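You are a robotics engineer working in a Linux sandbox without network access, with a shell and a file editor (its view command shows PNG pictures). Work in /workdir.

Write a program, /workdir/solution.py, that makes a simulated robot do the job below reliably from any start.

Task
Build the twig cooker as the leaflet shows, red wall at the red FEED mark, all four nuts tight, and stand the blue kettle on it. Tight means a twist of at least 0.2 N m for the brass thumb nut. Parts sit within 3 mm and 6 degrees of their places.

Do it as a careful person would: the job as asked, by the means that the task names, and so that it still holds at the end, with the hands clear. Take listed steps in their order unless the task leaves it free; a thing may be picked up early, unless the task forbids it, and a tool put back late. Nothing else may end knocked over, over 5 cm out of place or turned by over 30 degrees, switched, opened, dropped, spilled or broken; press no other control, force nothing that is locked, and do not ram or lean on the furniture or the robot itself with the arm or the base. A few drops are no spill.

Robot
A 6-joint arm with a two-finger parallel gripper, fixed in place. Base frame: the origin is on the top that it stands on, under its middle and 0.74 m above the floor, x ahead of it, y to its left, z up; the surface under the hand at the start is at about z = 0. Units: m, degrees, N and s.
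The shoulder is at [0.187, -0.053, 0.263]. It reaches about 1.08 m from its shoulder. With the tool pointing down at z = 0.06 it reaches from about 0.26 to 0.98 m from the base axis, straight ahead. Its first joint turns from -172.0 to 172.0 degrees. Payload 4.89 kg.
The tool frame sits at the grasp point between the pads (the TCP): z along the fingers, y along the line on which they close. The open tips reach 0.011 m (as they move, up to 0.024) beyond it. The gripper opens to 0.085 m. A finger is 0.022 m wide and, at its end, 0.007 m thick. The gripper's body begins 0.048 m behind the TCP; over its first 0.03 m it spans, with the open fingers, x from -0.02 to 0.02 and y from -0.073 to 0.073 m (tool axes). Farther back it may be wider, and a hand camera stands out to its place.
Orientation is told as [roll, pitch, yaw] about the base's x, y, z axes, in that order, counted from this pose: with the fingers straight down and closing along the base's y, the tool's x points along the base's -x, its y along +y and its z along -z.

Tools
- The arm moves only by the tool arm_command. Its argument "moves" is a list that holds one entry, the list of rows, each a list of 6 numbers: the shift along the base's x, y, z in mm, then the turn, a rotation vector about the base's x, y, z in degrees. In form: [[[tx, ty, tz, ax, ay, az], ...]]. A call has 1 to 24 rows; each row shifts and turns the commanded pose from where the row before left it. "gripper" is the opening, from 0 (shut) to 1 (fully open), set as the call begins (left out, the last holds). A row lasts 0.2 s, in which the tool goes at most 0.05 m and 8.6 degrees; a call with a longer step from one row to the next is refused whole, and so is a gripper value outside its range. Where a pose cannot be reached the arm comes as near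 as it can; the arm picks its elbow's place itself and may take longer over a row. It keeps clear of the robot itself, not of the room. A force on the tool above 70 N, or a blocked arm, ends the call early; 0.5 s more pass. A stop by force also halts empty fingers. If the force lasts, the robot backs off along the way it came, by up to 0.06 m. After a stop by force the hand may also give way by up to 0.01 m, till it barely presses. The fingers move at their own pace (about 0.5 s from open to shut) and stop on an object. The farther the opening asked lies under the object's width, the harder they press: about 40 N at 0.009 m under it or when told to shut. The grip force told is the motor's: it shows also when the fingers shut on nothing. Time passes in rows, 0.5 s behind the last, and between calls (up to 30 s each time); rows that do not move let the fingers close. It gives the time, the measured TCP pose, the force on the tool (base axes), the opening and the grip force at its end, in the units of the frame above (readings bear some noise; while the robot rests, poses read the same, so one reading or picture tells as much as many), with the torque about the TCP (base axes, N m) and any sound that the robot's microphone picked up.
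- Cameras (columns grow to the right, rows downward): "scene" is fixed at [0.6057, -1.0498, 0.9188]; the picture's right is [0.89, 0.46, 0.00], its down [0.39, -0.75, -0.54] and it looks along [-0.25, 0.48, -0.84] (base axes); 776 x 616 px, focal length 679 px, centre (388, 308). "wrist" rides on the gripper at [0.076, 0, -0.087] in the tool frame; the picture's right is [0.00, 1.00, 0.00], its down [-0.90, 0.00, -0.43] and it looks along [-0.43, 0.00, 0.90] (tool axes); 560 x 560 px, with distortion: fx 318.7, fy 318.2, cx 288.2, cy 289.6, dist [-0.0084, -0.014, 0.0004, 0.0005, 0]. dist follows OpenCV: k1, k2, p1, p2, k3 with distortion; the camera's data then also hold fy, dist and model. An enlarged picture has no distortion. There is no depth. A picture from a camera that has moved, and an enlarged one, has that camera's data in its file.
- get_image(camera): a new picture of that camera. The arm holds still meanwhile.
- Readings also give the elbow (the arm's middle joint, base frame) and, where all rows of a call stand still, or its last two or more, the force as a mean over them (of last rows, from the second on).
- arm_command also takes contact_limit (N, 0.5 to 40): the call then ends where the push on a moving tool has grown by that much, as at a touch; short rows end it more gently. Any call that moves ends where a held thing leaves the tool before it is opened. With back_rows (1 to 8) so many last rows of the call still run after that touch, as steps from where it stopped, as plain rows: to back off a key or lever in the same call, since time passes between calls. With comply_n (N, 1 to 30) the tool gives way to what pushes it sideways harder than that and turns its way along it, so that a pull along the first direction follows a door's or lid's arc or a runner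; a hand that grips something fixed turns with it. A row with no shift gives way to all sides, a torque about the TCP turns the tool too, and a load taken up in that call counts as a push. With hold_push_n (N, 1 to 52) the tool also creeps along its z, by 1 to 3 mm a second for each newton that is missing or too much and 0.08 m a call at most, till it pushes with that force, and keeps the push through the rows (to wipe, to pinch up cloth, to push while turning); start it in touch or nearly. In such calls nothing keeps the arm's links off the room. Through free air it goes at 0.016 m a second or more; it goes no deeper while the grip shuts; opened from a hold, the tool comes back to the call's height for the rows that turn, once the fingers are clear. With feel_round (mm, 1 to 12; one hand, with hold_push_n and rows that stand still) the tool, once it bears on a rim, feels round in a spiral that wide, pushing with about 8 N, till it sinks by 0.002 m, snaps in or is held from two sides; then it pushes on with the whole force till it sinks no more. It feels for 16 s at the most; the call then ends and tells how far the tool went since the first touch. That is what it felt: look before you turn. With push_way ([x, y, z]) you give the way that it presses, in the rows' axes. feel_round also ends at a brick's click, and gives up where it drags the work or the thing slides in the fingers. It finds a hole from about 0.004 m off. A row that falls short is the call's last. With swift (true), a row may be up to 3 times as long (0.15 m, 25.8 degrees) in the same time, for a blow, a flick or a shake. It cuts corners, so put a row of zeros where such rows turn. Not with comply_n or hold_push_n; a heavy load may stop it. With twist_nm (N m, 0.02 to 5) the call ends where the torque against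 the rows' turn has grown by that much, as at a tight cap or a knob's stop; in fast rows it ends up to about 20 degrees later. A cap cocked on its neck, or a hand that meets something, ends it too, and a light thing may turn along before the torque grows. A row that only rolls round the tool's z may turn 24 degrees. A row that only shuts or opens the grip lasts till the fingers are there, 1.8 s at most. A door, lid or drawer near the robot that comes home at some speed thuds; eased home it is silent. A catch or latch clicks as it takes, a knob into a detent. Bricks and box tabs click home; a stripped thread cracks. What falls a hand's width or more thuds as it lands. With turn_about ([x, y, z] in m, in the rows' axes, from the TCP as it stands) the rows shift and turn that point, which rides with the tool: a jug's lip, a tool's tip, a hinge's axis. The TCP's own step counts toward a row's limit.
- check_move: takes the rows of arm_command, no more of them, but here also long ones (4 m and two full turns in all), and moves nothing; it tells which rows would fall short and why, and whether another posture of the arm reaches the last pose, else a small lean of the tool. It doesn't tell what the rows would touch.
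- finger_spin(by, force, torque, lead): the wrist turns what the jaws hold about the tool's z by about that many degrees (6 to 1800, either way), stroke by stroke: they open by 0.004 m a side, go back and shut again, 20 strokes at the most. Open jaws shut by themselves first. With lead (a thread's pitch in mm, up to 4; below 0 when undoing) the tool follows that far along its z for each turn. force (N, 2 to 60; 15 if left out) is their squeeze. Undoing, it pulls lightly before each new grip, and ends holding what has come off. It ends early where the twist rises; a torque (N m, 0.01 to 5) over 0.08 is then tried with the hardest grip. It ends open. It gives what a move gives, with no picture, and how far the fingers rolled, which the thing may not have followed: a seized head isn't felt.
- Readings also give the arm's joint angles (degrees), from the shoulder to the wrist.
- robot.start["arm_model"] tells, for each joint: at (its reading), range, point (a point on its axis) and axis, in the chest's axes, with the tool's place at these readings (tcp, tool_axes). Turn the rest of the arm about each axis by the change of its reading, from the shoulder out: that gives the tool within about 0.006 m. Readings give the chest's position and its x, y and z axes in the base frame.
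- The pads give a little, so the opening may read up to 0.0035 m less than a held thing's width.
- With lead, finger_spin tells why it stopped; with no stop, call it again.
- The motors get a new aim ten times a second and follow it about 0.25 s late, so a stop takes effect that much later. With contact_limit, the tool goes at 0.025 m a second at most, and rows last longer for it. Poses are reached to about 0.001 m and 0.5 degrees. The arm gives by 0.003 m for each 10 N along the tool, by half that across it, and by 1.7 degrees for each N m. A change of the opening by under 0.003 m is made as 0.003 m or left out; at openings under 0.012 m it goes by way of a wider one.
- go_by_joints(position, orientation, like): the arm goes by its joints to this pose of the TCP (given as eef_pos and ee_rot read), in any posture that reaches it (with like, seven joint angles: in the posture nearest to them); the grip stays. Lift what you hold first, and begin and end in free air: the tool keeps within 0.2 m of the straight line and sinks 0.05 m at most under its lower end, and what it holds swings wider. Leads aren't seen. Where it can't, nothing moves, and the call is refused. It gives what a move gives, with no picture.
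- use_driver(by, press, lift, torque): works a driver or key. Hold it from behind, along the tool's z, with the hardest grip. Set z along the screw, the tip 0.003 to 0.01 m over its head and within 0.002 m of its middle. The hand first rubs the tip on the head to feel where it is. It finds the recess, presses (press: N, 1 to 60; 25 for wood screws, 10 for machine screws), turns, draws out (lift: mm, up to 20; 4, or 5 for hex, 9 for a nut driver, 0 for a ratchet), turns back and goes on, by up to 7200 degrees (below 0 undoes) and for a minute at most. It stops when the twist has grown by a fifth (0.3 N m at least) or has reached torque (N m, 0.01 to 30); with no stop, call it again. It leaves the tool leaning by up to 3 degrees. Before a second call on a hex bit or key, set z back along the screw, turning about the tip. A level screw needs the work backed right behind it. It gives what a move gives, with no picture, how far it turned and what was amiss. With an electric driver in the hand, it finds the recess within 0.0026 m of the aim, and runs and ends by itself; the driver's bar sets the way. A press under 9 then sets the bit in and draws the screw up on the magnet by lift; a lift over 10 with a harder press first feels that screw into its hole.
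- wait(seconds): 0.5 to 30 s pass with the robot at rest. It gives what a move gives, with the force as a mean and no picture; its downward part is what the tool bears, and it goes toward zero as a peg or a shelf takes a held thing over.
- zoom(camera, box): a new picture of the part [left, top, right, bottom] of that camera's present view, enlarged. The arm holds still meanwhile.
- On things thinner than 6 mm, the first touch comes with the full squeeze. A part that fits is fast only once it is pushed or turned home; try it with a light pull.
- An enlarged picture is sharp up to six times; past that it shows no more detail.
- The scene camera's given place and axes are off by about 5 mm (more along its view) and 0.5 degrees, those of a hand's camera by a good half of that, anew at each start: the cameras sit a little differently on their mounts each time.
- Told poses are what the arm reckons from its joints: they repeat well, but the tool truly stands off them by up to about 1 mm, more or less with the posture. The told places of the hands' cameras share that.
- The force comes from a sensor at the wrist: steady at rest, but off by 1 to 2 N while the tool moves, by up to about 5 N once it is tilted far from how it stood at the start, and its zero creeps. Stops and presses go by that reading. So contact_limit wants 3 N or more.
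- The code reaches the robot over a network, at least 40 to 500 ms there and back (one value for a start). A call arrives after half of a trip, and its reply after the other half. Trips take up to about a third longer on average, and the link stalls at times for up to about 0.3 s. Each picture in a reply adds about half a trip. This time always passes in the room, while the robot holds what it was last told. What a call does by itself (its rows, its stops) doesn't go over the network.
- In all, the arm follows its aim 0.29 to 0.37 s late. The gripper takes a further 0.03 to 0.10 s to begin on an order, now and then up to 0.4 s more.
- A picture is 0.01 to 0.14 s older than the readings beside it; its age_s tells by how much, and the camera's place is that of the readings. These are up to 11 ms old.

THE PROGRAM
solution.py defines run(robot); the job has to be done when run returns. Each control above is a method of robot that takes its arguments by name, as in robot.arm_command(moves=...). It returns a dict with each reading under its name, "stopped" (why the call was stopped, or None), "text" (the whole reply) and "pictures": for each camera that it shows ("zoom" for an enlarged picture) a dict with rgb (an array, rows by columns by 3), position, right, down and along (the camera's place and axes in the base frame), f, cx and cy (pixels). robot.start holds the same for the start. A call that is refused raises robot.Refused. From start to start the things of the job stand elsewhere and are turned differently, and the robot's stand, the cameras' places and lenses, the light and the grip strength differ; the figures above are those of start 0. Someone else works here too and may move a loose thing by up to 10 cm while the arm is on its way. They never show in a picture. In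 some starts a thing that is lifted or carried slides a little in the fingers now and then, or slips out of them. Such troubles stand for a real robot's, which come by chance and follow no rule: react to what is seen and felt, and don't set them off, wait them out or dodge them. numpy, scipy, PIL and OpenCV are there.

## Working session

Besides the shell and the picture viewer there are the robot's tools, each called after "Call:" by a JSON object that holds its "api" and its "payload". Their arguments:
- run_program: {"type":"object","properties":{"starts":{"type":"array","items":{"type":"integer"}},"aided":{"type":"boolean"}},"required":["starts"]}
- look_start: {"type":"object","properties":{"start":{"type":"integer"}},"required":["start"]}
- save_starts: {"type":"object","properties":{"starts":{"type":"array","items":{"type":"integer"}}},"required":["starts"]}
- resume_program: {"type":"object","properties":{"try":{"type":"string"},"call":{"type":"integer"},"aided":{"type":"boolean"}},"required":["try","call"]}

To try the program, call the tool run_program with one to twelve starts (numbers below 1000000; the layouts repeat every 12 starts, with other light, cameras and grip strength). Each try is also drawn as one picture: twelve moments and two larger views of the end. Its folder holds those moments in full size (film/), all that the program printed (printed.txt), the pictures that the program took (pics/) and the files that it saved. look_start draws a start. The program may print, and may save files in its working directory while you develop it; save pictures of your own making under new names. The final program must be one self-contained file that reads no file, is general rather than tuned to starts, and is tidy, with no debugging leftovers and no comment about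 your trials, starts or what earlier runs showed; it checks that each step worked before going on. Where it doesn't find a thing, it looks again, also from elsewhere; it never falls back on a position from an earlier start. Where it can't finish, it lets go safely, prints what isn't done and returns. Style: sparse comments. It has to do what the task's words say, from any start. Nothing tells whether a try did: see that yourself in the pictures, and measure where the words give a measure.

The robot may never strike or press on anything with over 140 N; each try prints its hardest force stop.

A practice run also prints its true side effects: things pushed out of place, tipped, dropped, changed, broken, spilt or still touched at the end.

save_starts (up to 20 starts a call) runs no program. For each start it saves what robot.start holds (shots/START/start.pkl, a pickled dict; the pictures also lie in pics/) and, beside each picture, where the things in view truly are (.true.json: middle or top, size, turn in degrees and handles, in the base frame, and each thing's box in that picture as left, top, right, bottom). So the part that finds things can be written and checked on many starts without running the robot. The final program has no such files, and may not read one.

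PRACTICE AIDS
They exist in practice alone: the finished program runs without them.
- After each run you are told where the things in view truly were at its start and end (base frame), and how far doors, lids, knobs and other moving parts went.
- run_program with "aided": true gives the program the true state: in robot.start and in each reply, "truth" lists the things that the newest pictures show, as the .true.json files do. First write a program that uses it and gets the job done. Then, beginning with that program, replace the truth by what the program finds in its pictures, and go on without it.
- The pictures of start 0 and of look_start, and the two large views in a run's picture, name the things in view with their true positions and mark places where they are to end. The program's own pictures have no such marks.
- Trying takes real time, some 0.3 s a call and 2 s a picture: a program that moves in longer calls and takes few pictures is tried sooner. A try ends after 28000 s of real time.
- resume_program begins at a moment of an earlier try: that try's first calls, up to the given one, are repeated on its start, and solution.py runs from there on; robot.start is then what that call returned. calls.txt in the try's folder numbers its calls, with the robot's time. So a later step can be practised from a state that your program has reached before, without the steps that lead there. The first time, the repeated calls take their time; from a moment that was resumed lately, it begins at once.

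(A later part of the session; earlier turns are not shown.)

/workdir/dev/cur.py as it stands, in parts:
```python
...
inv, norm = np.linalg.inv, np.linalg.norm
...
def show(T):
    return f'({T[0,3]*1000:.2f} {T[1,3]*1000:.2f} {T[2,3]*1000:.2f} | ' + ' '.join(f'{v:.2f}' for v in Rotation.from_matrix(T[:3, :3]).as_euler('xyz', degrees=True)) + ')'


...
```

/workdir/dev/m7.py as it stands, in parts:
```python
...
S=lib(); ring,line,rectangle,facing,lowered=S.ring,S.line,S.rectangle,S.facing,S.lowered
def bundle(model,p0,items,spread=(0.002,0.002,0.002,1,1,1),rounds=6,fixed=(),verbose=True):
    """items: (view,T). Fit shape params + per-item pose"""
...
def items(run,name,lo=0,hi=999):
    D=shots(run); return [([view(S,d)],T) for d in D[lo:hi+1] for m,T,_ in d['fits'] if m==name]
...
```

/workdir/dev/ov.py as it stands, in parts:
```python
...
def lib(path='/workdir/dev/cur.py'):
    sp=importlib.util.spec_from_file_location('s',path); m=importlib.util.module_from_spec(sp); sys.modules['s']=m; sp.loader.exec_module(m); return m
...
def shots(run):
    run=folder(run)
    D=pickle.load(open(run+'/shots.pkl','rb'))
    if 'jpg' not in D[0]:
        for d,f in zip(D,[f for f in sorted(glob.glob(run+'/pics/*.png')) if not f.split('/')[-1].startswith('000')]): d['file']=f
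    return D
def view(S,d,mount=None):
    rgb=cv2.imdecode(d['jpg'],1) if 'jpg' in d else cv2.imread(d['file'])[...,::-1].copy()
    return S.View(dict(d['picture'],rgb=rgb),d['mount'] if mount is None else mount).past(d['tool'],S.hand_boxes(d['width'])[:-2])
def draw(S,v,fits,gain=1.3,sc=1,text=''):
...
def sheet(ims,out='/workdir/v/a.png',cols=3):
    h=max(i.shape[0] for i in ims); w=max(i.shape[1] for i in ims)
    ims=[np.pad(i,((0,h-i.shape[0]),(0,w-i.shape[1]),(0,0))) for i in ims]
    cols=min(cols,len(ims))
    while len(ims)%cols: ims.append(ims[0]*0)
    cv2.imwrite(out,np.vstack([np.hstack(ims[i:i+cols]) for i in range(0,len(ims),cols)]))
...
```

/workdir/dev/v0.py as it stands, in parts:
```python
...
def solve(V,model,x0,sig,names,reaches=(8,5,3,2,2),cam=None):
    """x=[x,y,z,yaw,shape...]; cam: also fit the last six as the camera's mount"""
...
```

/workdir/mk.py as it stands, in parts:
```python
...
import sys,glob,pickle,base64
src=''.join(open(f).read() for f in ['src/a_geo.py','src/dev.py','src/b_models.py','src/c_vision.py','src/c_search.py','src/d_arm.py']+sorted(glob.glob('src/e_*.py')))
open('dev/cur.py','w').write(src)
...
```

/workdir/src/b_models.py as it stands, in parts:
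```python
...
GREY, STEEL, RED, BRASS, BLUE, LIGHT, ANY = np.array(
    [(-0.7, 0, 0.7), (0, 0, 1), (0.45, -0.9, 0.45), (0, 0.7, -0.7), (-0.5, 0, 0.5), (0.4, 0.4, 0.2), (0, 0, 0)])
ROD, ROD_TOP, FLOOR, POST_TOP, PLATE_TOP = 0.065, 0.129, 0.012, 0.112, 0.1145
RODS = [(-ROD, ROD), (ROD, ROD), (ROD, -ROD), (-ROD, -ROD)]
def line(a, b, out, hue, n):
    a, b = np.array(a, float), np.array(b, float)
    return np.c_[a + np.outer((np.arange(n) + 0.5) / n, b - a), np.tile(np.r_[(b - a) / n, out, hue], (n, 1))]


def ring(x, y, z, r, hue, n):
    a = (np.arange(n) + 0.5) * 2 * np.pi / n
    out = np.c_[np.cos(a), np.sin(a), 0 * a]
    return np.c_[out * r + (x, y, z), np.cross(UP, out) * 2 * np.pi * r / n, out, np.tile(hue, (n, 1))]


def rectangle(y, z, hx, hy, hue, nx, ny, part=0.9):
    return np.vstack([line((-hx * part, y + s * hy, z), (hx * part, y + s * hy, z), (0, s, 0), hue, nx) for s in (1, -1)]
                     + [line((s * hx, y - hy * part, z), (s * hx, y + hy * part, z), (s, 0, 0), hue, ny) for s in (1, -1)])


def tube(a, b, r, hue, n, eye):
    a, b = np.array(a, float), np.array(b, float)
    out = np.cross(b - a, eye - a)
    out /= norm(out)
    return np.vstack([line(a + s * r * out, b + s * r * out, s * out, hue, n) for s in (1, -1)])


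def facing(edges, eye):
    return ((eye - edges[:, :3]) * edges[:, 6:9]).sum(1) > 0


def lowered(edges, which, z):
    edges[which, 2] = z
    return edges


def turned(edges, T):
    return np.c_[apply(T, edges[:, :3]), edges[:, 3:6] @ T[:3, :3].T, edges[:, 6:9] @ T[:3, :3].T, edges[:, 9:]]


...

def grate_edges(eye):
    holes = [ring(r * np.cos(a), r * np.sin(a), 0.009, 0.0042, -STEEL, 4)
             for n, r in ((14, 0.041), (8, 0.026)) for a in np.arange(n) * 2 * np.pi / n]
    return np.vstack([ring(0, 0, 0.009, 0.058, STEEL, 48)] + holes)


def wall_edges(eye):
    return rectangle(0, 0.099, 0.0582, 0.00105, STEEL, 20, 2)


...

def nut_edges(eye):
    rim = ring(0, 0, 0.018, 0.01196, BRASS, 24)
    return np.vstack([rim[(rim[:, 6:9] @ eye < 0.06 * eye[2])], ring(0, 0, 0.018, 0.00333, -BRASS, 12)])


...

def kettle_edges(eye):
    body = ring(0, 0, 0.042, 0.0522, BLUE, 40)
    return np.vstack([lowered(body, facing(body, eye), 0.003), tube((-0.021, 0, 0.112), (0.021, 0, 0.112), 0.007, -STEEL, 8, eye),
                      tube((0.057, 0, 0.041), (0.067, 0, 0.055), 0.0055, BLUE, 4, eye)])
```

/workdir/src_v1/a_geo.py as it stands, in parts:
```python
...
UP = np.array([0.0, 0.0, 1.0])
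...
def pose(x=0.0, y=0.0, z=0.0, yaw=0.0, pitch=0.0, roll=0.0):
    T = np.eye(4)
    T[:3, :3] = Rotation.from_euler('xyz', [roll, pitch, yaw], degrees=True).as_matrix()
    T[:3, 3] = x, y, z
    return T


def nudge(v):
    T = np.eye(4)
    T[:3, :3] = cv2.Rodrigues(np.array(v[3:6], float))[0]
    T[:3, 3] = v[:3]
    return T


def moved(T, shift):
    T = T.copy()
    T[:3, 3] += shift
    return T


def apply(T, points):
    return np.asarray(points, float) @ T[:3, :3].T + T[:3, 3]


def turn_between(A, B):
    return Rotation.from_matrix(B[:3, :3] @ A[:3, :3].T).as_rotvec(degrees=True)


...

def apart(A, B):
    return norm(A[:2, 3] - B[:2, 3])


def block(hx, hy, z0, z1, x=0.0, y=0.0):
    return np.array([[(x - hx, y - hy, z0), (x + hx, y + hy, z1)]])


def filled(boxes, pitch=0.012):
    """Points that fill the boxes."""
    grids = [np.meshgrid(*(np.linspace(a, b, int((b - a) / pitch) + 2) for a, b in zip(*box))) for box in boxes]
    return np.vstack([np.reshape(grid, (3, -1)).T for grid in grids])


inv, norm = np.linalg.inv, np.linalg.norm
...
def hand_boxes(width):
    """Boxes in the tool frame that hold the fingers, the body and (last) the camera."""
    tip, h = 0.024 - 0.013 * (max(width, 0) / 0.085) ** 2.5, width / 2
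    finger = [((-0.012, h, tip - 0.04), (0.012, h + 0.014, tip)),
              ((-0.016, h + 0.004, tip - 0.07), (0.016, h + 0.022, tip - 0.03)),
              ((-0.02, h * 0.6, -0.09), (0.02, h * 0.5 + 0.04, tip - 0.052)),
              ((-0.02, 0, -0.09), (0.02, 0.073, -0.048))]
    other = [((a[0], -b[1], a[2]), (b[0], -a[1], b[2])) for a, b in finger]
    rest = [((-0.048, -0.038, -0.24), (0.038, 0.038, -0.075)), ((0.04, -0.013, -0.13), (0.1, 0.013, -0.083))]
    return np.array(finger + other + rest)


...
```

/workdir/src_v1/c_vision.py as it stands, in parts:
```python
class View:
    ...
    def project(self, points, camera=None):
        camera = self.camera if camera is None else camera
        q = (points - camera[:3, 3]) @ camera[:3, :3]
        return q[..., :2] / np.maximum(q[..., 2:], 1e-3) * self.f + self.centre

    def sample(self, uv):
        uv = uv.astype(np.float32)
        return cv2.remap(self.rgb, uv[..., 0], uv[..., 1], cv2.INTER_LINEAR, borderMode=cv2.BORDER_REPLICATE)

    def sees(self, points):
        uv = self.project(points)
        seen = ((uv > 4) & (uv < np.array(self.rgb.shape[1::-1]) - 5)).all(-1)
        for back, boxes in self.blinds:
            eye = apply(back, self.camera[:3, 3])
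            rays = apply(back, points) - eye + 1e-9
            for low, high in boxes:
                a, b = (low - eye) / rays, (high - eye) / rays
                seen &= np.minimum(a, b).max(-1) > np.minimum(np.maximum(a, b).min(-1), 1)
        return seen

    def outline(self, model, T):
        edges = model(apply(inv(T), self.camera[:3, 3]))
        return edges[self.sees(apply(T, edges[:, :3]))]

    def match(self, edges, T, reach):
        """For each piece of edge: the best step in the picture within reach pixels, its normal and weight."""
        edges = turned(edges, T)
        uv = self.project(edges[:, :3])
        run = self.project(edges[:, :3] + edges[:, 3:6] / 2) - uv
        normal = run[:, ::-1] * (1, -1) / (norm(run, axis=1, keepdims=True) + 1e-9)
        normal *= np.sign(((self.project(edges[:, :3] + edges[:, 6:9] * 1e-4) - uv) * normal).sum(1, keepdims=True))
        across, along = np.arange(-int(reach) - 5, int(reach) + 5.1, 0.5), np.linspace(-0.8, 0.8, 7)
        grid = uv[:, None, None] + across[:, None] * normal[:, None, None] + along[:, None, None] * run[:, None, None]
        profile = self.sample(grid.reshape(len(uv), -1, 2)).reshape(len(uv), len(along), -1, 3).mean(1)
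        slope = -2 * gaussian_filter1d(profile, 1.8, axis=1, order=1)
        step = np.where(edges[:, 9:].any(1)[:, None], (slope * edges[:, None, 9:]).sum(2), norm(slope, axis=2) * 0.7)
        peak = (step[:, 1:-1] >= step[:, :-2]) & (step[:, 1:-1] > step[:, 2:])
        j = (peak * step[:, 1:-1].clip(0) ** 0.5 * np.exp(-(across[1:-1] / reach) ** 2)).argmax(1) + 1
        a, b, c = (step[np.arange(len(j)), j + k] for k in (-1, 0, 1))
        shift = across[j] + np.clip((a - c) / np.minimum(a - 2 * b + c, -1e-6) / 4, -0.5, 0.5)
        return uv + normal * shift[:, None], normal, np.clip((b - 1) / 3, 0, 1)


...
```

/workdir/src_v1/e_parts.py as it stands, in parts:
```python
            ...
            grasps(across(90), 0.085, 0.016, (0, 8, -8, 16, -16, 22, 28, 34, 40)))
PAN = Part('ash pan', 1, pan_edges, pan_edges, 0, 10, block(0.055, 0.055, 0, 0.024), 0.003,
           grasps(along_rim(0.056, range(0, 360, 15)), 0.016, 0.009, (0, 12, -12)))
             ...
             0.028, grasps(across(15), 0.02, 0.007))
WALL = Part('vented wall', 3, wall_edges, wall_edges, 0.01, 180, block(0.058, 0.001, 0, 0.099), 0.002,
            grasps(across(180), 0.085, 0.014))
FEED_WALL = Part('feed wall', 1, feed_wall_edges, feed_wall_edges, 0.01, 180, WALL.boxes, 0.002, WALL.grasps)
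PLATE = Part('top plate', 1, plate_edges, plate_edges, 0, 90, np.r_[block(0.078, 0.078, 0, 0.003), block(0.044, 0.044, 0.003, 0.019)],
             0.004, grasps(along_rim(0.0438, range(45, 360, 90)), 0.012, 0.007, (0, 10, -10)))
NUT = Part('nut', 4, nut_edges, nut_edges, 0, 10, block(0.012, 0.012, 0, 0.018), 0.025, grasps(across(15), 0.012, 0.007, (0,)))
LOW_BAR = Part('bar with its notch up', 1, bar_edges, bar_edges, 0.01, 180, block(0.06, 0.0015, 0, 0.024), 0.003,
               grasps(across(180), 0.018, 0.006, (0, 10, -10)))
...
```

```bash
cd /workdir && cat > dev/m9.py <<'E'
from m7 import *
def hidden(P,eye,low,high):
    rays=P-eye+1e-9; a,b=(np.array(low)-eye)/rays,(np.array(high)-eye)/rays
    return np.minimum(a,b).max(-1)<np.minimum(np.maximum(a,b).min(-1),1)
def kettle(eye,p):
    body=ring(0,0,p[0],p[1],S.BLUE,40); f=facing(body,eye); body[f,2]=p[2]; body[f,9:]=0
    body0=ring(0,0,0.042,0.052,S.BLUE,40); lid0=ring(0,0,0.06,0.03,S.ANY,20)
    lid=ring(0,0,p[3],p[4],S.ANY,20)
    E=np.vstack([body,lid]); E0=np.vstack([body0,lid0])
    return np.vstack([E[~hidden(E0[:,:3],eye,(-.04,-.008,.105),(.04,.008,.119))],S.tube((-0.021,0,p[5]),(0.021,0,p[5]),p[6],S.ANY,8,eye)])
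it=items('010','kettle_edges')
D=shots('010'); T0=it[0][1].copy(); T0[2,3]=0
G=S.inv(D[61]['tool'])@T0
it=[([view(S,D[60]),view(S,D[61])],T0)]+[([view(S,D[k])],D[k]['tool']@G) for k in (62,64,65)]+it[-1:]
for z,r in ((0.06,0.029),(0.062,0.028)):
    p,Ts=bundle(kettle,[0.042,0.0522,0.003,z,r,0.112,0.007],it,(0.001,0.001,0.0005,.3,.3,1))
ims=[draw(S,v,[(lambda e:kettle(e,p),T)],gain=1) for (vs,_),T in zip(it,Ts) for v in vs]
for (vs,T0),T in zip(it,Ts): print(S.show(S.inv(T0)@T))
sheet([cv2.resize(i,None,fx=.7,fy=.7) for i in ims])
E
cd dev; python m9.py
```

```text
p [ 43.19  52.53  -0.61  64.31  30.95 111.91   6.91] share [1.0, 0.89, 0.98, 0.98, 0.96, 0.97]
p [ 43.11  52.54  -0.84  64.24  30.96 112.16   6.91] share [1.0, 0.93, 0.98, 0.98, 0.85, 0.96]
(-0.72 0.01 0.12 | 0.07 0.06 -0.04)
(-0.80 0.23 0.14 | -0.01 -0.01 0.63)
(-1.75 -0.64 -0.13 | 0.09 0.04 -0.56)
(-1.68 2.94 0.06 | 1.62 -0.11 0.56)
(0.38 0.03 -2.45 | -0.01 0.13 0.33)
```

View /workdir/v/a.png

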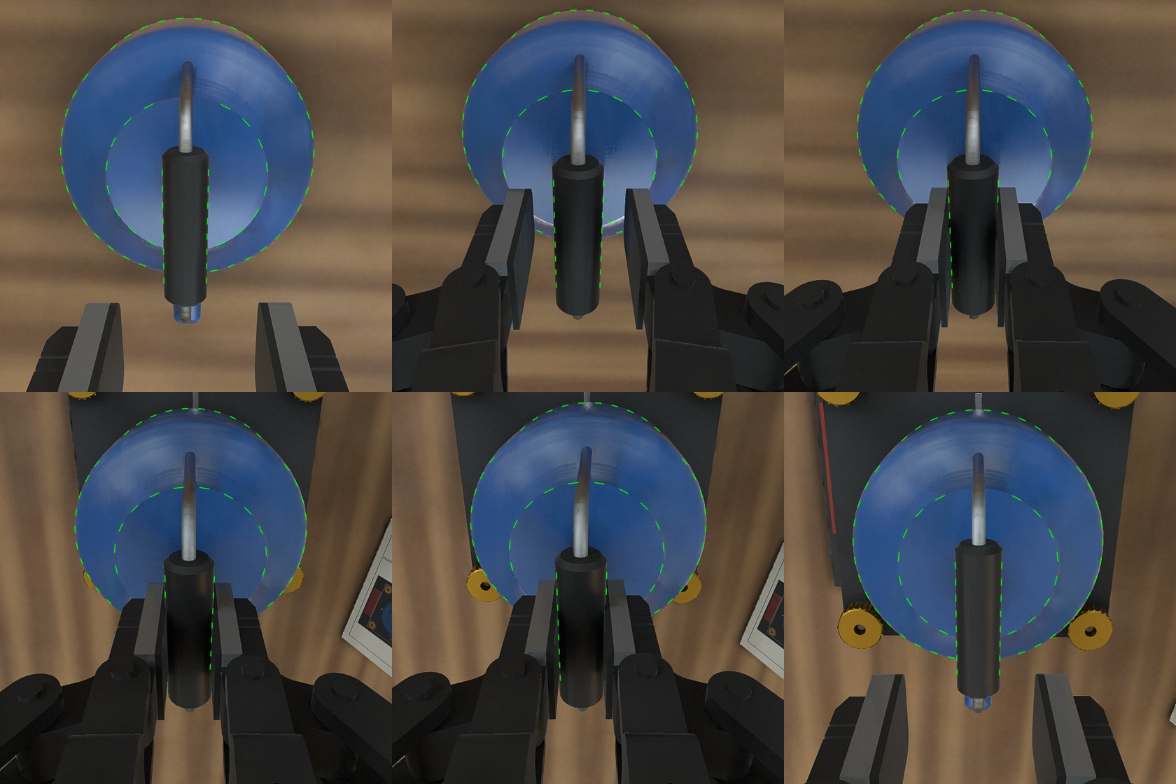

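```bash
cd /workdir && python - <<'E'
s=open('src/a_geo.py').read()
s=s.replace('''def filled(boxes''','''def hidden(points, eye, boxes):
    rays, behind = points - eye + 1e-9, np.zeros(points.shape[:-1], bool)
    for low, high in boxes:
        a, b = (low - eye) / rays, (high - eye) / rays
        behind |= np.minimum(a, b).max(-1) < np.minimum(np.maximum(a, b).min(-1), 1)
    return behind


def filled(boxes''')
s=s.replace('''              ((-0.02, h * 0.6, -0.09), (0.02, h * 0.5 + 0.04, tip - 0.052)),
              ((-0.02, 0, -0.09), (0.02, 0.073, -0.048))]''','''              ((-0.02, h * 0.6 + 0.001, -0.09), (0.02, h * 0.5 + 0.04, tip - 0.052)),
              ((-0.02, 0, -0.09), (0.02, 0.073, -0.054))]''')
s=s.replace('''def apart(A, B):''','''def tilt_of(T):
    return np.degrees(np.arccos(np.clip(T[2, 2], -1, 1)))


def apart(A, B):''')
open('src/a_geo.py','w').write(s)

s=open('src/c_vision.py').read()
s=s.replace('''            eye = apply(back, self.camera[:3, 3])
            rays = apply(back, points) - eye + 1e-9
            for low, high in boxes:
                a, b = (low - eye) / rays, (high - eye) / rays
                seen &= np.minimum(a, b).max(-1) > np.minimum(np.maximum(a, b).min(-1), 1)
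''','''            seen &= ~hidden(apply(back, points), apply(back, self.camera[:3, 3]), boxes)
''')
a=s.index('    def match(self'); 
s=s[:a]+'''    def match(self, edges, T, reach, steps):
        """For each piece of edge: the best step in the picture, its normal and weight, how far it was sought, and
        a millimetre in pixels. It is sought within reach, and no farther than the steps of the pose would move it."""
        points = apply(T, edges[:, :3])
        millimetre = self.f / 1000 / norm(points - self.camera[:3, 3], axis=1)
        uv, run, out = (self.project(apply(T, edges[:, :3] + d)) for d in (0, edges[:, 3:6] / 2, edges[:, 6:9] * 1e-4))
        run -= uv
        normal = run[:, ::-1] * (1, -1) / (norm(run, axis=1, keepdims=True) + 1e-9)
        normal *= np.sign(((out - uv) * normal).sum(1, keepdims=True))
        play = norm([((self.project(apply(T @ nudge(step), edges[:, :3])) - uv) * normal).sum(1) for step in np.diag(steps)], axis=0)
        near = np.maximum(np.minimum(reach * 1000 * millimetre, play), 2)
        across, along = np.arange(-int(near.max()) - 5, int(near.max()) + 5.1, 0.5), np.linspace(-0.8, 0.8, 7)
        grid = uv[:, None, None] + across[:, None] * normal[:, None, None] + along[:, None, None] * run[:, None, None]
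        profile = self.sample(grid.reshape(len(uv), -1, 2)).reshape(len(uv), len(along), -1, 3).mean(1)
        slope = -2 * gaussian_filter1d(profile, 1.8, axis=1, order=1)
        step = np.where(edges[:, 9:].any(1)[:, None], (slope * edges[:, None, 9:]).sum(2), norm(slope, axis=2) * 0.7)
        peak = (step[:, 1:-1] >= step[:, :-2]) & (step[:, 1:-1] > step[:, 2:])
        j = (peak * step[:, 1:-1].clip(0) ** 0.5 * np.exp(-(across[1:-1] / near[:, None]) ** 2)).argmax(1) + 1
        a, b, c = (step[np.arange(len(j)), j + k] for k in (-1, 0, 1))
        shift = across[j] + np.clip((a - c) / np.minimum(a - 2 * b + c, -1e-6) / 4, -0.5, 0.5)
        return uv + normal * shift[:, None], normal, np.clip((b - 1) / 3, 0, 1), near, millimetre


def fit(views, model, T, spread, reach=0.004, mount=None):
    """Lays a model's edges on the pictures' edges. spread: how far each of the pose's six freedoms may be off.

    Gives the pose and the share of the outline that was met; with mount, also fits the camera's mount.
    """
    spread = np.r_[spread[:3], np.radians(spread[3:])]
    if mount is not None:
        spread = np.r_[spread, 0.003, 0.003, 0.005, 0.006, 0.006, 0.006]
    x, share = np.zeros(len(spread)), 0.0

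    def misses(x):
        at, fix = T @ nudge(x * spread), None if mount is None else mount @ nudge((x * spread)[6:])
        return np.concatenate([((view.project(apply(at, points), None if fix is None else view.told @ fix) - uv) * normal).sum(1)
                               for view, points, uv, normal, *_ in found])

    for k in (1, 1, 0.6, 0.35, 0.2, 0.1, 0.1):
        at, found = T @ nudge(x * spread), []
        for view in views:
            edges = view.outline(model, at)
            if len(edges):
                found.append((view, edges[:, :3], *view.match(edges, at, reach * k, spread[:6] * 2.5 * k)))
        if sum(len(f[1]) for f in found) < 8:
            return (T, 0.0) if mount is None else (T, 0.0, mount)
        weight, near, millimetre = (np.concatenate([f[i] for f in found]) for i in (4, 5, 6))
        for _ in range(3):
            r = misses(x)
            J = np.array([(misses(x + d) - r) / 1e-3 for d in np.eye(len(x)) * 1e-3]).T
            w = weight / ((near / 3) ** 2 + r ** 2)
            x -= np.linalg.solve(J.T * w @ J + np.eye(len(x)), J.T * w @ r + x)
        share = np.mean((abs(misses(x)) < np.maximum(1.5, 0.2 * millimetre)) & (weight > 0.2))
        if mount is not None:
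            for view in views:
                view.camera = view.told @ mount @ nudge((x * spread)[6:])
    at = T @ nudge(x * spread)
    return (at, share) if mount is None else (at, share, mount @ nudge((x * spread)[6:]))


'''
open('src/c_vision.py','w').write(s)

s=open('src/b_models.py').read()
s=s.replace("(0.4, 0.4, 0.2)","(0.8, 0.8, 0.4)")
s=s.replace('''def grate_edges''','''def pan_rim_edges(eye):
    return np.vstack([ring(0, 0, 0.024, 0.0577, ANY, 32), ring(0, 0, 0.024, 0.0547, -LIGHT, 40)])


def grate_edges''')
s=s.replace('''def wall_edges''','''def sheet_edges(eye, hx, hy, top):
    """A sheet seen edge-on: its ends count for much, as they alone tell how it sits."""
    edges, end = [rectangle(0, top, hx, hy, ANY, 16, 5, 0.98) * np.r_[np.ones(4), 0.7, np.ones(7)]], np.sign(eye[0])
    edges[0][32:, 1] *= 0.6
    if abs(eye[0]) > hx + 0.004:
        edges += [line((end * hx, s * hy, 0), (end * hx, s * hy, top), (0, s, 0), ANY, int(top / 0.02)) for s in (1, -1)]
        edges += [line((end * hx, -hy / 2, 0), (end * hx, hy / 2, 0), -UP, ANY, 5)]
    return np.vstack(edges)


def held_wall_edges(eye):
    return sheet_edges(eye, 0.0582, 0.00105, 0.099)


def held_bar_edges(eye):
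    return sheet_edges(eye, 0.06, 0.0015, 0.024)


def wall_edges''')
s=s.replace('''def nut_edges''','''def near_plate_edges(eye):
    rim, flue = rectangle(0, 0.0025, 0.078, 0.078, GREY, 14, 14), ring(0, 0, 0.0186, 0.04196, -LIGHT, 32)
    flue[facing(flue, eye), 9:] = ANY
    return np.vstack([lowered(rim, facing(rim, eye), 0), flue, ring(0, 0, 0.0186, 0.04585, LIGHT, 32)]
                     + [ring(x, y, 0.0025, 0.00376, ANY, 6) for x, y in RODS])


def nut_edges''')
a=s.index('def kettle_edges')
s=s[:a]+'''def kettle_edges(eye):
    body = ring(0, 0, 0.043, 0.0525, BLUE, 40)
    body[facing(body, eye), 9:] = ANY
    body = np.vstack([lowered(body, facing(body, eye), 0), ring(0, 0, 0.0643, 0.031, ANY, 20 if norm(eye) < 0.35 else 1)])
    return np.vstack([body[~hidden(body[:, :3], eye, block(0.04, 0.008, 0.105, 0.119))],
                      tube((-0.021, 0, 0.112), (0.021, 0, 0.112), 0.0069, -STEEL, 8, eye),
                      tube((0.057, 0, 0.041), (0.067, 0, 0.055), 0.0055, BLUE, 4, eye)])


'''
open('src/b_models.py','w').write(s)
s=open('src/e_parts.py').read()
s=s.replace("pan_edges, pan_edges","pan_edges, pan_rim_edges").replace("3, wall_edges, wall_edges","3, wall_edges, held_wall_edges").replace("feed_wall_edges, feed_wall_edges","feed_wall_edges, held_wall_edges").replace("plate_edges, plate_edges","plate_edges, near_plate_edges").replace("bar_edges, bar_edges","bar_edges, held_bar_edges")
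open('src/e_parts.py','w').write(s)
E
python mk.py; cat > dev/t6.py <<'E'
import sys,time; sys.path.insert(0,'/workdir/dev')
from ov import *
S=lib()
def slide_fit(view,tool,part,hold):
    def in_tool(eye): return S.turned(part.held(S.apply(S.inv(hold),eye)),hold)
    R=[]
    for sink in np.arange(0,0.026,0.004):
        for pitch in (0,4,-4):
            T,share=S.fit([view],in_tool,S.moved(tool,-S.UP*sink)@S.pose(pitch=pitch),(0.002,0.0005,0.002,1,2,0.3))
            d=S.inv(tool)@T
            R.append((share-np.linalg.norm(d[:3,3])*2-np.linalg.norm(S.turn_between(tool,T))*0.01,share,d))
    R.sort(key=lambda r:-r[0]); return R
by={'wall_edges':S.WALL,'feed_wall_edges':S.WALL,'bar_edges':S.LOW_BAR,'pan_edges':S.PAN,'plate_edges':S.PLATE,'kettle_edges':S.KETTLE,'nut_edges':S.NUT,'grate_edges':S.GRATE}
ims=[]
for run in sys.argv[2:]:
  D=shots(run); hold=None
  for k,d in enumerate(D):
    f=[(m,T) for m,T,_ in d['fits'] if m in by and sys.argv[1] in m]
    if not f: continue
    m,T=f[0]; part=by[m]
    if d['width']>part.width+0.004: hold=S.inv(d['tool'])@T; continue
    t=time.time(); R=slide_fit(view(S,d),d['tool'],part,hold)
    other=next((r for r in R if np.linalg.norm((r[2]@hold-R[0][2]@hold)[:3,3])>0.0015),None)
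    print(run[4:],k,m[:5],f'{R[0][1]:.2f}',S.show(R[0][2]),'foot',((R[0][2]@hold-hold)[:3,3]*1000).round(1),'' if other is None else f'| {other[1]:.2f} {((other[2]@hold-hold)[:3,3]*1000).round(1)}',f'{time.time()-t:.1f}s')
E
python dev/t6.py wall 009_start15 009_start6 009_start12
```

```text
start15 54 wall_ 1.00 (0.07 0.01 -0.42 | -0.18 0.06 0.09) foot [ 0.2  0.3 -0.4] | 1.00 [0.  0.3 2.7] 0.3s
start15 56 wall_ 0.94 (-0.68 -0.54 12.19 | -0.30 -5.16 0.06) foot [-9.1 -0.1 10.5] | 0.89 [1.1 0.2 7.3] 0.3s
start15 57 wall_ 1.00 (-0.35 0.32 6.30 | -0.23 0.43 0.16) foot [0.3 0.6 6.4] | 1.00 [-2.9  0.6  7.6] 0.3s
start15 61 wall_ 0.92 (0.46 -0.12 -0.94 | 0.07 -0.16 -0.32) foot [ 0.2 -0.2 -0.9] | 0.88 [-0.3 -0.3  5.3] 0.3s
start15 63 wall_ 0.82 (0.23 -0.92 0.83 | -0.17 3.01 -0.28) foot [ 5.2 -0.7  0.7] | 0.73 [ 3.8 -0.3 29.9] 0.3s
start15 64 wall_ 0.90 (0.12 -0.80 -1.02 | 0.15 0.69 -0.31) foot [ 1.3 -1.1 -1. ] | 0.84 [-4.5 -1.4  2.3] 0.3s
start15 68 wall_ 0.98 (0.74 -0.32 20.10 | -0.04 -0.04 0.11) foot [ 0.7 -0.3 20.1] | 0.95 [ 7.7 -0.4 15.4] 0.3s
start15 70 wall_ 0.92 (0.12 -0.84 19.80 | -0.09 0.43 0.15) foot [ 0.8 -0.7 19.8] | 0.88 [ 1.2 -0.6 14.1] 0.3s
start15 71 wall_ 0.81 (0.89 -0.12 13.39 | -0.50 -0.72 -1.07) foot [-0.3  0.7 13.4] | 0.78 [0.2 0.7 7. ] 0.3s
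start15 75 feed_ 0.92 (-0.35 0.07 0.44 | 0.05 -0.12 -0.03) foot [-0.5 -0.   0.4] | 0.88 [-2.  -0.1  1.3] 0.3s
start15 77 feed_ 0.92 (-0.15 0.01 1.27 | 0.03 -0.08 0.06) foot [-0.3 -0.   1.3] | 0.92 [ 4.6  0.7 -1.7] 0.3s
start15 78 feed_ 1.00 (0.06 0.17 -0.07 | 0.03 0.66 0.06) foot [ 1.2  0.1 -0.1] | 0.96 [ 3.4  0.3 -1.5] 0.3s
start6 54 wall_ 0.96 (-0.04 0.26 0.25 | -0.31 0.15 0.31) foot [0.2 0.8 0.3] | 0.90 [-3.4  0.7  2.3] 0.3s
start6 56 wall_ 0.98 (0.65 0.42 -0.33 | -0.18 0.76 0.30) foot [ 1.9  0.7 -0.3] | 0.91 [-1.6  0.8  1.7] 0.3s
start6 57 wall_ 0.96 (0.57 0.64 -0.76 | -0.17 0.56 0.30) foot [ 1.5  0.9 -0.8] | 0.91 [-5.   0.9  2.9] 0.3s
start6 61 wall_ 1.00 (-0.41 0.55 0.50 | 0.06 -0.13 -0.22) foot [-0.6  0.4  0.5] | 0.93 [-1.1  0.4  6.4] 0.3s
start6 63 wall_ 0.98 (-1.13 -0.29 0.17 | 0.00 -0.25 -0.24) foot [-1.5 -0.3  0.2] | 0.98 [ 1.8 -0.4 -1.8] 0.3s
start6 64 wall_ 1.00 (-1.55 -0.02 0.19 | -0.04 -0.29 -0.26) foot [-2.   0.   0.2] | 0.96 [ 1.4  0.2 -1.8] 0.3s
start6 68 wall_ 1.00 (-0.18 0.65 0.46 | 0.10 -0.08 -0.20) foot [-0.3  0.5  0.5] | 0.96 [ 3.1  0.6 -1.6] 0.3s
start6 70 wall_ 1.00 (-1.12 0.36 0.61 | 0.17 -0.31 -0.21) foot [-1.6  0.1  0.6] | 1.00 [ 3.   0.1 -2.2] 0.3s
start6 71 wall_ 1.00 (-1.05 0.92 0.55 | 0.17 -0.23 -0.22) foot [-1.4  0.6  0.5] | 0.98 [ 0.6  0.7 -0.7] 0.3s
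start6 75 feed_ 0.96 (-0.03 0.39 -0.08 | -0.02 -0.08 -0.27) foot [-0.2  0.4 -0.1] | 0.88 [-1.   0.4  8.6] 0.4s
start6 77 feed_ 1.00 (0.07 0.35 0.08 | -0.05 0.03 -0.25) foot [0.1 0.4 0.1] | 1.00 [ 6.3  0.9 -3.7] 0.4s
start6 78 feed_ 0.98 (-0.06 0.34 0.28 | -0.05 -0.03 -0.29) foot [-0.1  0.4  0.3] | 0.94 [-0.9  0.3  8.4] 0.4s
start12 54 wall_ 0.94 (-0.71 -0.59 -0.19 | -0.67 -0.28 -0.08) foot [-1.2  0.5 -0.2] | 0.88 [-2.7  0.2  0.7] 0.4s
start12 56 wall_ 0.69 (-0.20 0.39 25.11 | 0.00 0.57 0.20) foot [ 0.7  0.4 25.1] | 0.70 [ 8.6 -0.4 19.9] 0.4s
start12 57 wall_ 0.69 (-0.96 0.40 24.47 | -0.12 0.23 0.18) foot [-0.6  0.6 24.5] | 0.70 [ 8.3 -0.6 18.5] 0.3s
start12 61 wall_ 1.00 (0.04 -0.34 0.74 | -0.26 -0.45 -0.48) foot [-0.7  0.1  0.7] | 0.94 [ 1.6  0.5 -0.6] 0.3s
start12 63 wall_ 1.00 (-0.62 0.20 0.57 | -0.06 -0.18 -0.48) foot [-0.9  0.3  0.6] | 1.00 [ 2.1  0.6 -1.2] 0.3s
start12 64 wall_ 0.98 (1.25 0.41 -1.59 | 0.04 1.80 -0.39) foot [ 4.2  0.3 -1.6] | 0.96 [1.  0.5 0.3] 0.3s
start12 68 wall_ 0.96 (-0.28 -0.58 0.37 | -0.17 -0.33 -0.22) foot [-0.8 -0.3  0.4] | 0.88 [-1.3 -0.4  5.5] 0.3s
start12 70 wall_ 0.98 (0.64 0.23 -3.15 | 0.02 2.18 -0.12) foot [ 4.3  0.2 -3.2] | 0.96 [ 1.8  0.6 -1.7] 0.3s
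start12 71 wall_ 0.98 (-0.20 0.00 -0.85 | -0.27 0.62 -0.22) foot [ 0.8  0.5 -0.9] | 0.96 [-0.8  0.1  0.1] 0.3s
start12 75 feed_ 0.90 (0.23 -0.33 0.46 | 0.14 -0.33 -0.22) foot [-0.3 -0.6  0.5] | 0.86 [ 3.5 -0.3 -1.8] 0.3s
start12 77 feed_ 0.86 (0.14 -0.53 0.16 | 0.05 -0.25 -0.25) foot [-0.3 -0.6  0.2] | 0.82 [-0.1 -0.7 -1.5] 0.3s
start12 78 feed_ 0.86 (0.89 -0.29 -1.98 | 0.01 0.78 -0.19) foot [ 2.2 -0.3 -2. ] | 0.86 [ 4.8  0.6 -2.6] 0.3s
```

```bash
cd /workdir && sed -i 's/for pitch in (0,4,-4):/for pitch in (0,):/; s/(0.002,0.0005,0.002,1,2,0.3))/(0.0005,0.0005,0.002,0.5,0.3,0.3))/' dev/t6.py && python dev/t6.py wall 009_start15 009_start6 009_start12 | cut -c1-120 | awk '{print $1,$2,$4,$5,$6,$7,$10,$12,$13,$14,$15,$16,$17,$18,$19,$20,$21,$22}'; python dev/ov.py 009_start12 53 56 57 009_start15 63 71 56 -n
```

```text
start15 54 1.00 (0.05 0.00 -0.33 0.00 foot [ 0.1 0.1 -0.3] | 1.00 [-0.5 0. 2.9] 0.1s
start15 56 0.89 (-0.80 -0.47 8.26 0.00 foot [-0.8 -0.3 8.3] | 0.86 [-2.1 -0.4 16.4] 0.1s 
start15 57 1.00 (-0.46 0.30 6.74 -0.04 foot [-0.5 0.4 6.7] | 0.97 [-0.1 0.4 4.6] 0.1s 
start15 61 0.92 (0.46 -0.12 -0.95 -0.15 foot [ 0.2 -0.2 -0.9] | 0.90 [-0.4 -0.3 6.5] 0.1s
start15 63 0.62 (0.02 0.86 25.86 -0.07 foot [-0.1 1.1 25.9] | 0.53 [-1.8 -0.4 3.3] 0.1s 
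start15 64 0.90 (0.12 -0.80 -1.00 0.67 foot [ 1.2 -1.1 -1. ] | 0.67 [-0.8 0.3 23.1]
start15 68 0.98 (0.74 -0.32 20.10 -0.04 foot [ 0.7 -0.3 20.1] | 0.89 [ 1. -0.2 16.
start15 70 0.92 (0.12 -0.84 19.81 0.42 foot [ 0.8 -0.7 19.8] | 0.88 [ 0.3 -0.7 14.7]
start15 71 0.83 (0.88 -0.13 13.36 -0.69 foot [-0.2 0.7 13.4] | 0.76 [0.3 0.7 7.1] 0.1s 
start15 75 0.92 (-0.34 0.07 0.44 -0.11 foot [-0.5 -0. 0.4] | 0.82 [-0.8 -0. 3. ] 0.1s
start15 77 0.92 (-0.15 0.01 1.27 -0.08 foot [-0.3 -0. 1.3] | 0.82 [-0.5 -0. 4.2] 0.1s 
start15 78 1.00 (-0.35 0.15 0.88 -0.06 foot [-0.4 -0. 0.9] | 1.00 [ 1.1 0.1 -0.1] 0.1s
start6 54 0.96 (-0.04 0.26 0.26 0.15 foot [0.2 0.8 0.3] | 0.88 [-0. 0.8 3. ] 0.1s
start6 56 0.98 (0.64 0.42 -0.30 0.73 foot [ 1.8 0.7 -0.3] | 0.90 [1.5 0.8 4.3] 0.1s
start6 57 0.98 (0.57 0.63 -0.75 0.54 foot [ 1.5 0.8 -0.8] | 0.87 [1.1 0.9 3.4] 0.1s
start6 61 1.00 (-0.40 0.55 0.49 -0.13 foot [-0.6 0.5 0.5] | 0.93 [-0.9 0.4 3.9] 0.1s 
start6 63 0.98 (-1.11 -0.29 0.13 -0.23 foot [-1.5 -0.3 0.1] | 0.98 [ 1.7 -0.4 -1.8] 0.1s
start6 64 0.92 (-0.86 -0.01 -1.34 0.86 foot [ 0.6 0.1 -1.4] | 0.75 [0.9 0.5 3. ]
start6 68 1.00 (-0.18 0.65 0.46 -0.08 foot [-0.3 0.5 0.5] | 0.90 [-0.6 0.5 4. ] 0.1s
start6 70 1.00 (-1.11 0.36 0.59 -0.30 foot [-1.6 0.1 0.6] | 0.79 [2.1 0.5 7.4] 0.1s 
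start6 71 0.98 (-0.51 0.94 -0.63 0.65 foot [ 0.6 0.7 -0.6] | 0.76 [-0.1 0.7 6.3] 0.1s
start6 75 0.96 (-0.02 0.39 -0.08 -0.07 foot [-0.1 0.4 -0.1] | 0.82 [-0.6 0.4 4.6] 0.1s 
start6 77 1.00 (0.07 0.35 0.10 0.03 foot [0.1 0.4 0.1] | 0.90 [-0.3 0.4 4. ] 0.1s
start6 78 0.98 (-0.06 0.34 0.28 -0.03 foot [-0.1 0.4 0.3] | 0.88 [-0.4 0.4 3.6] 0.1s 
start12 54 0.94 (-0.70 -0.59 -0.20 -0.27 foot [-1.2 0.5 -0.2] | 0.61 [1.2 0.9 5.6] 0.1s 
start12 56 0.67 (0.41 0.38 25.05 0.17 foot [ 0.7 0.4 25. ] | 0.64 [ 1.2 0.4
start12 57 0.65 (0.64 0.71 5.16 0.35 foot [1.2 0.7 5.2] | 0.62 [ 0.5 0.5 12.5] 0.1s
start12 61 1.00 (0.04 -0.34 0.73 -0.44 foot [-0.7 0.1 0.7] | 0.90 [-1. -0. 4.4] 0.1s 
start12 63 1.00 (-0.61 0.20 0.56 -0.17 foot [-0.9 0.3 0.6] | 0.80 [1.2 0.6 7.6] 0.1s 
start12 64 1.00 (-0.01 0.34 1.13 -0.20 foot [-0.3 0.2 1.1] | 0.96 [1. 0.5 0.3] 0.1s 
start12 68 0.96 (-0.27 -0.58 0.36 -0.32 foot [-0.8 -0.3 0.4] | 0.88 [ 0.9 -0.1 2.7] 0.1s
start12 70 0.96 (-0.02 0.20 -1.63 1.06 foot [ 1.7 0.5 -1.6] | 0.93 [-0.9 0.5 -0.1] 0.1s
start12 71 0.98 (-0.20 -0.00 -0.82 0.59 foot [ 0.8 0.4 -0.8] | 0.83 [0. 0.6 7.1] 0.1s
start12 75 0.92 (0.23 -0.37 0.46 -0.32 foot [-0.3 -0.4 0.5] | 0.81 [-0.9 -0.4 5.8] 0.1s 
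start12 77 0.90 (0.14 -0.55 0.17 -0.24 foot [-0.3 -0.5 0.2] | 0.77 [-0.8 -0.6 5.3] 0.1s 
start12 78 0.88 (-0.03 -0.41 0.61 -0.26 foot [-0.5 -0.4 0.6] | 0.69 [ 1.2 -0. 7.3] 0.1s
```

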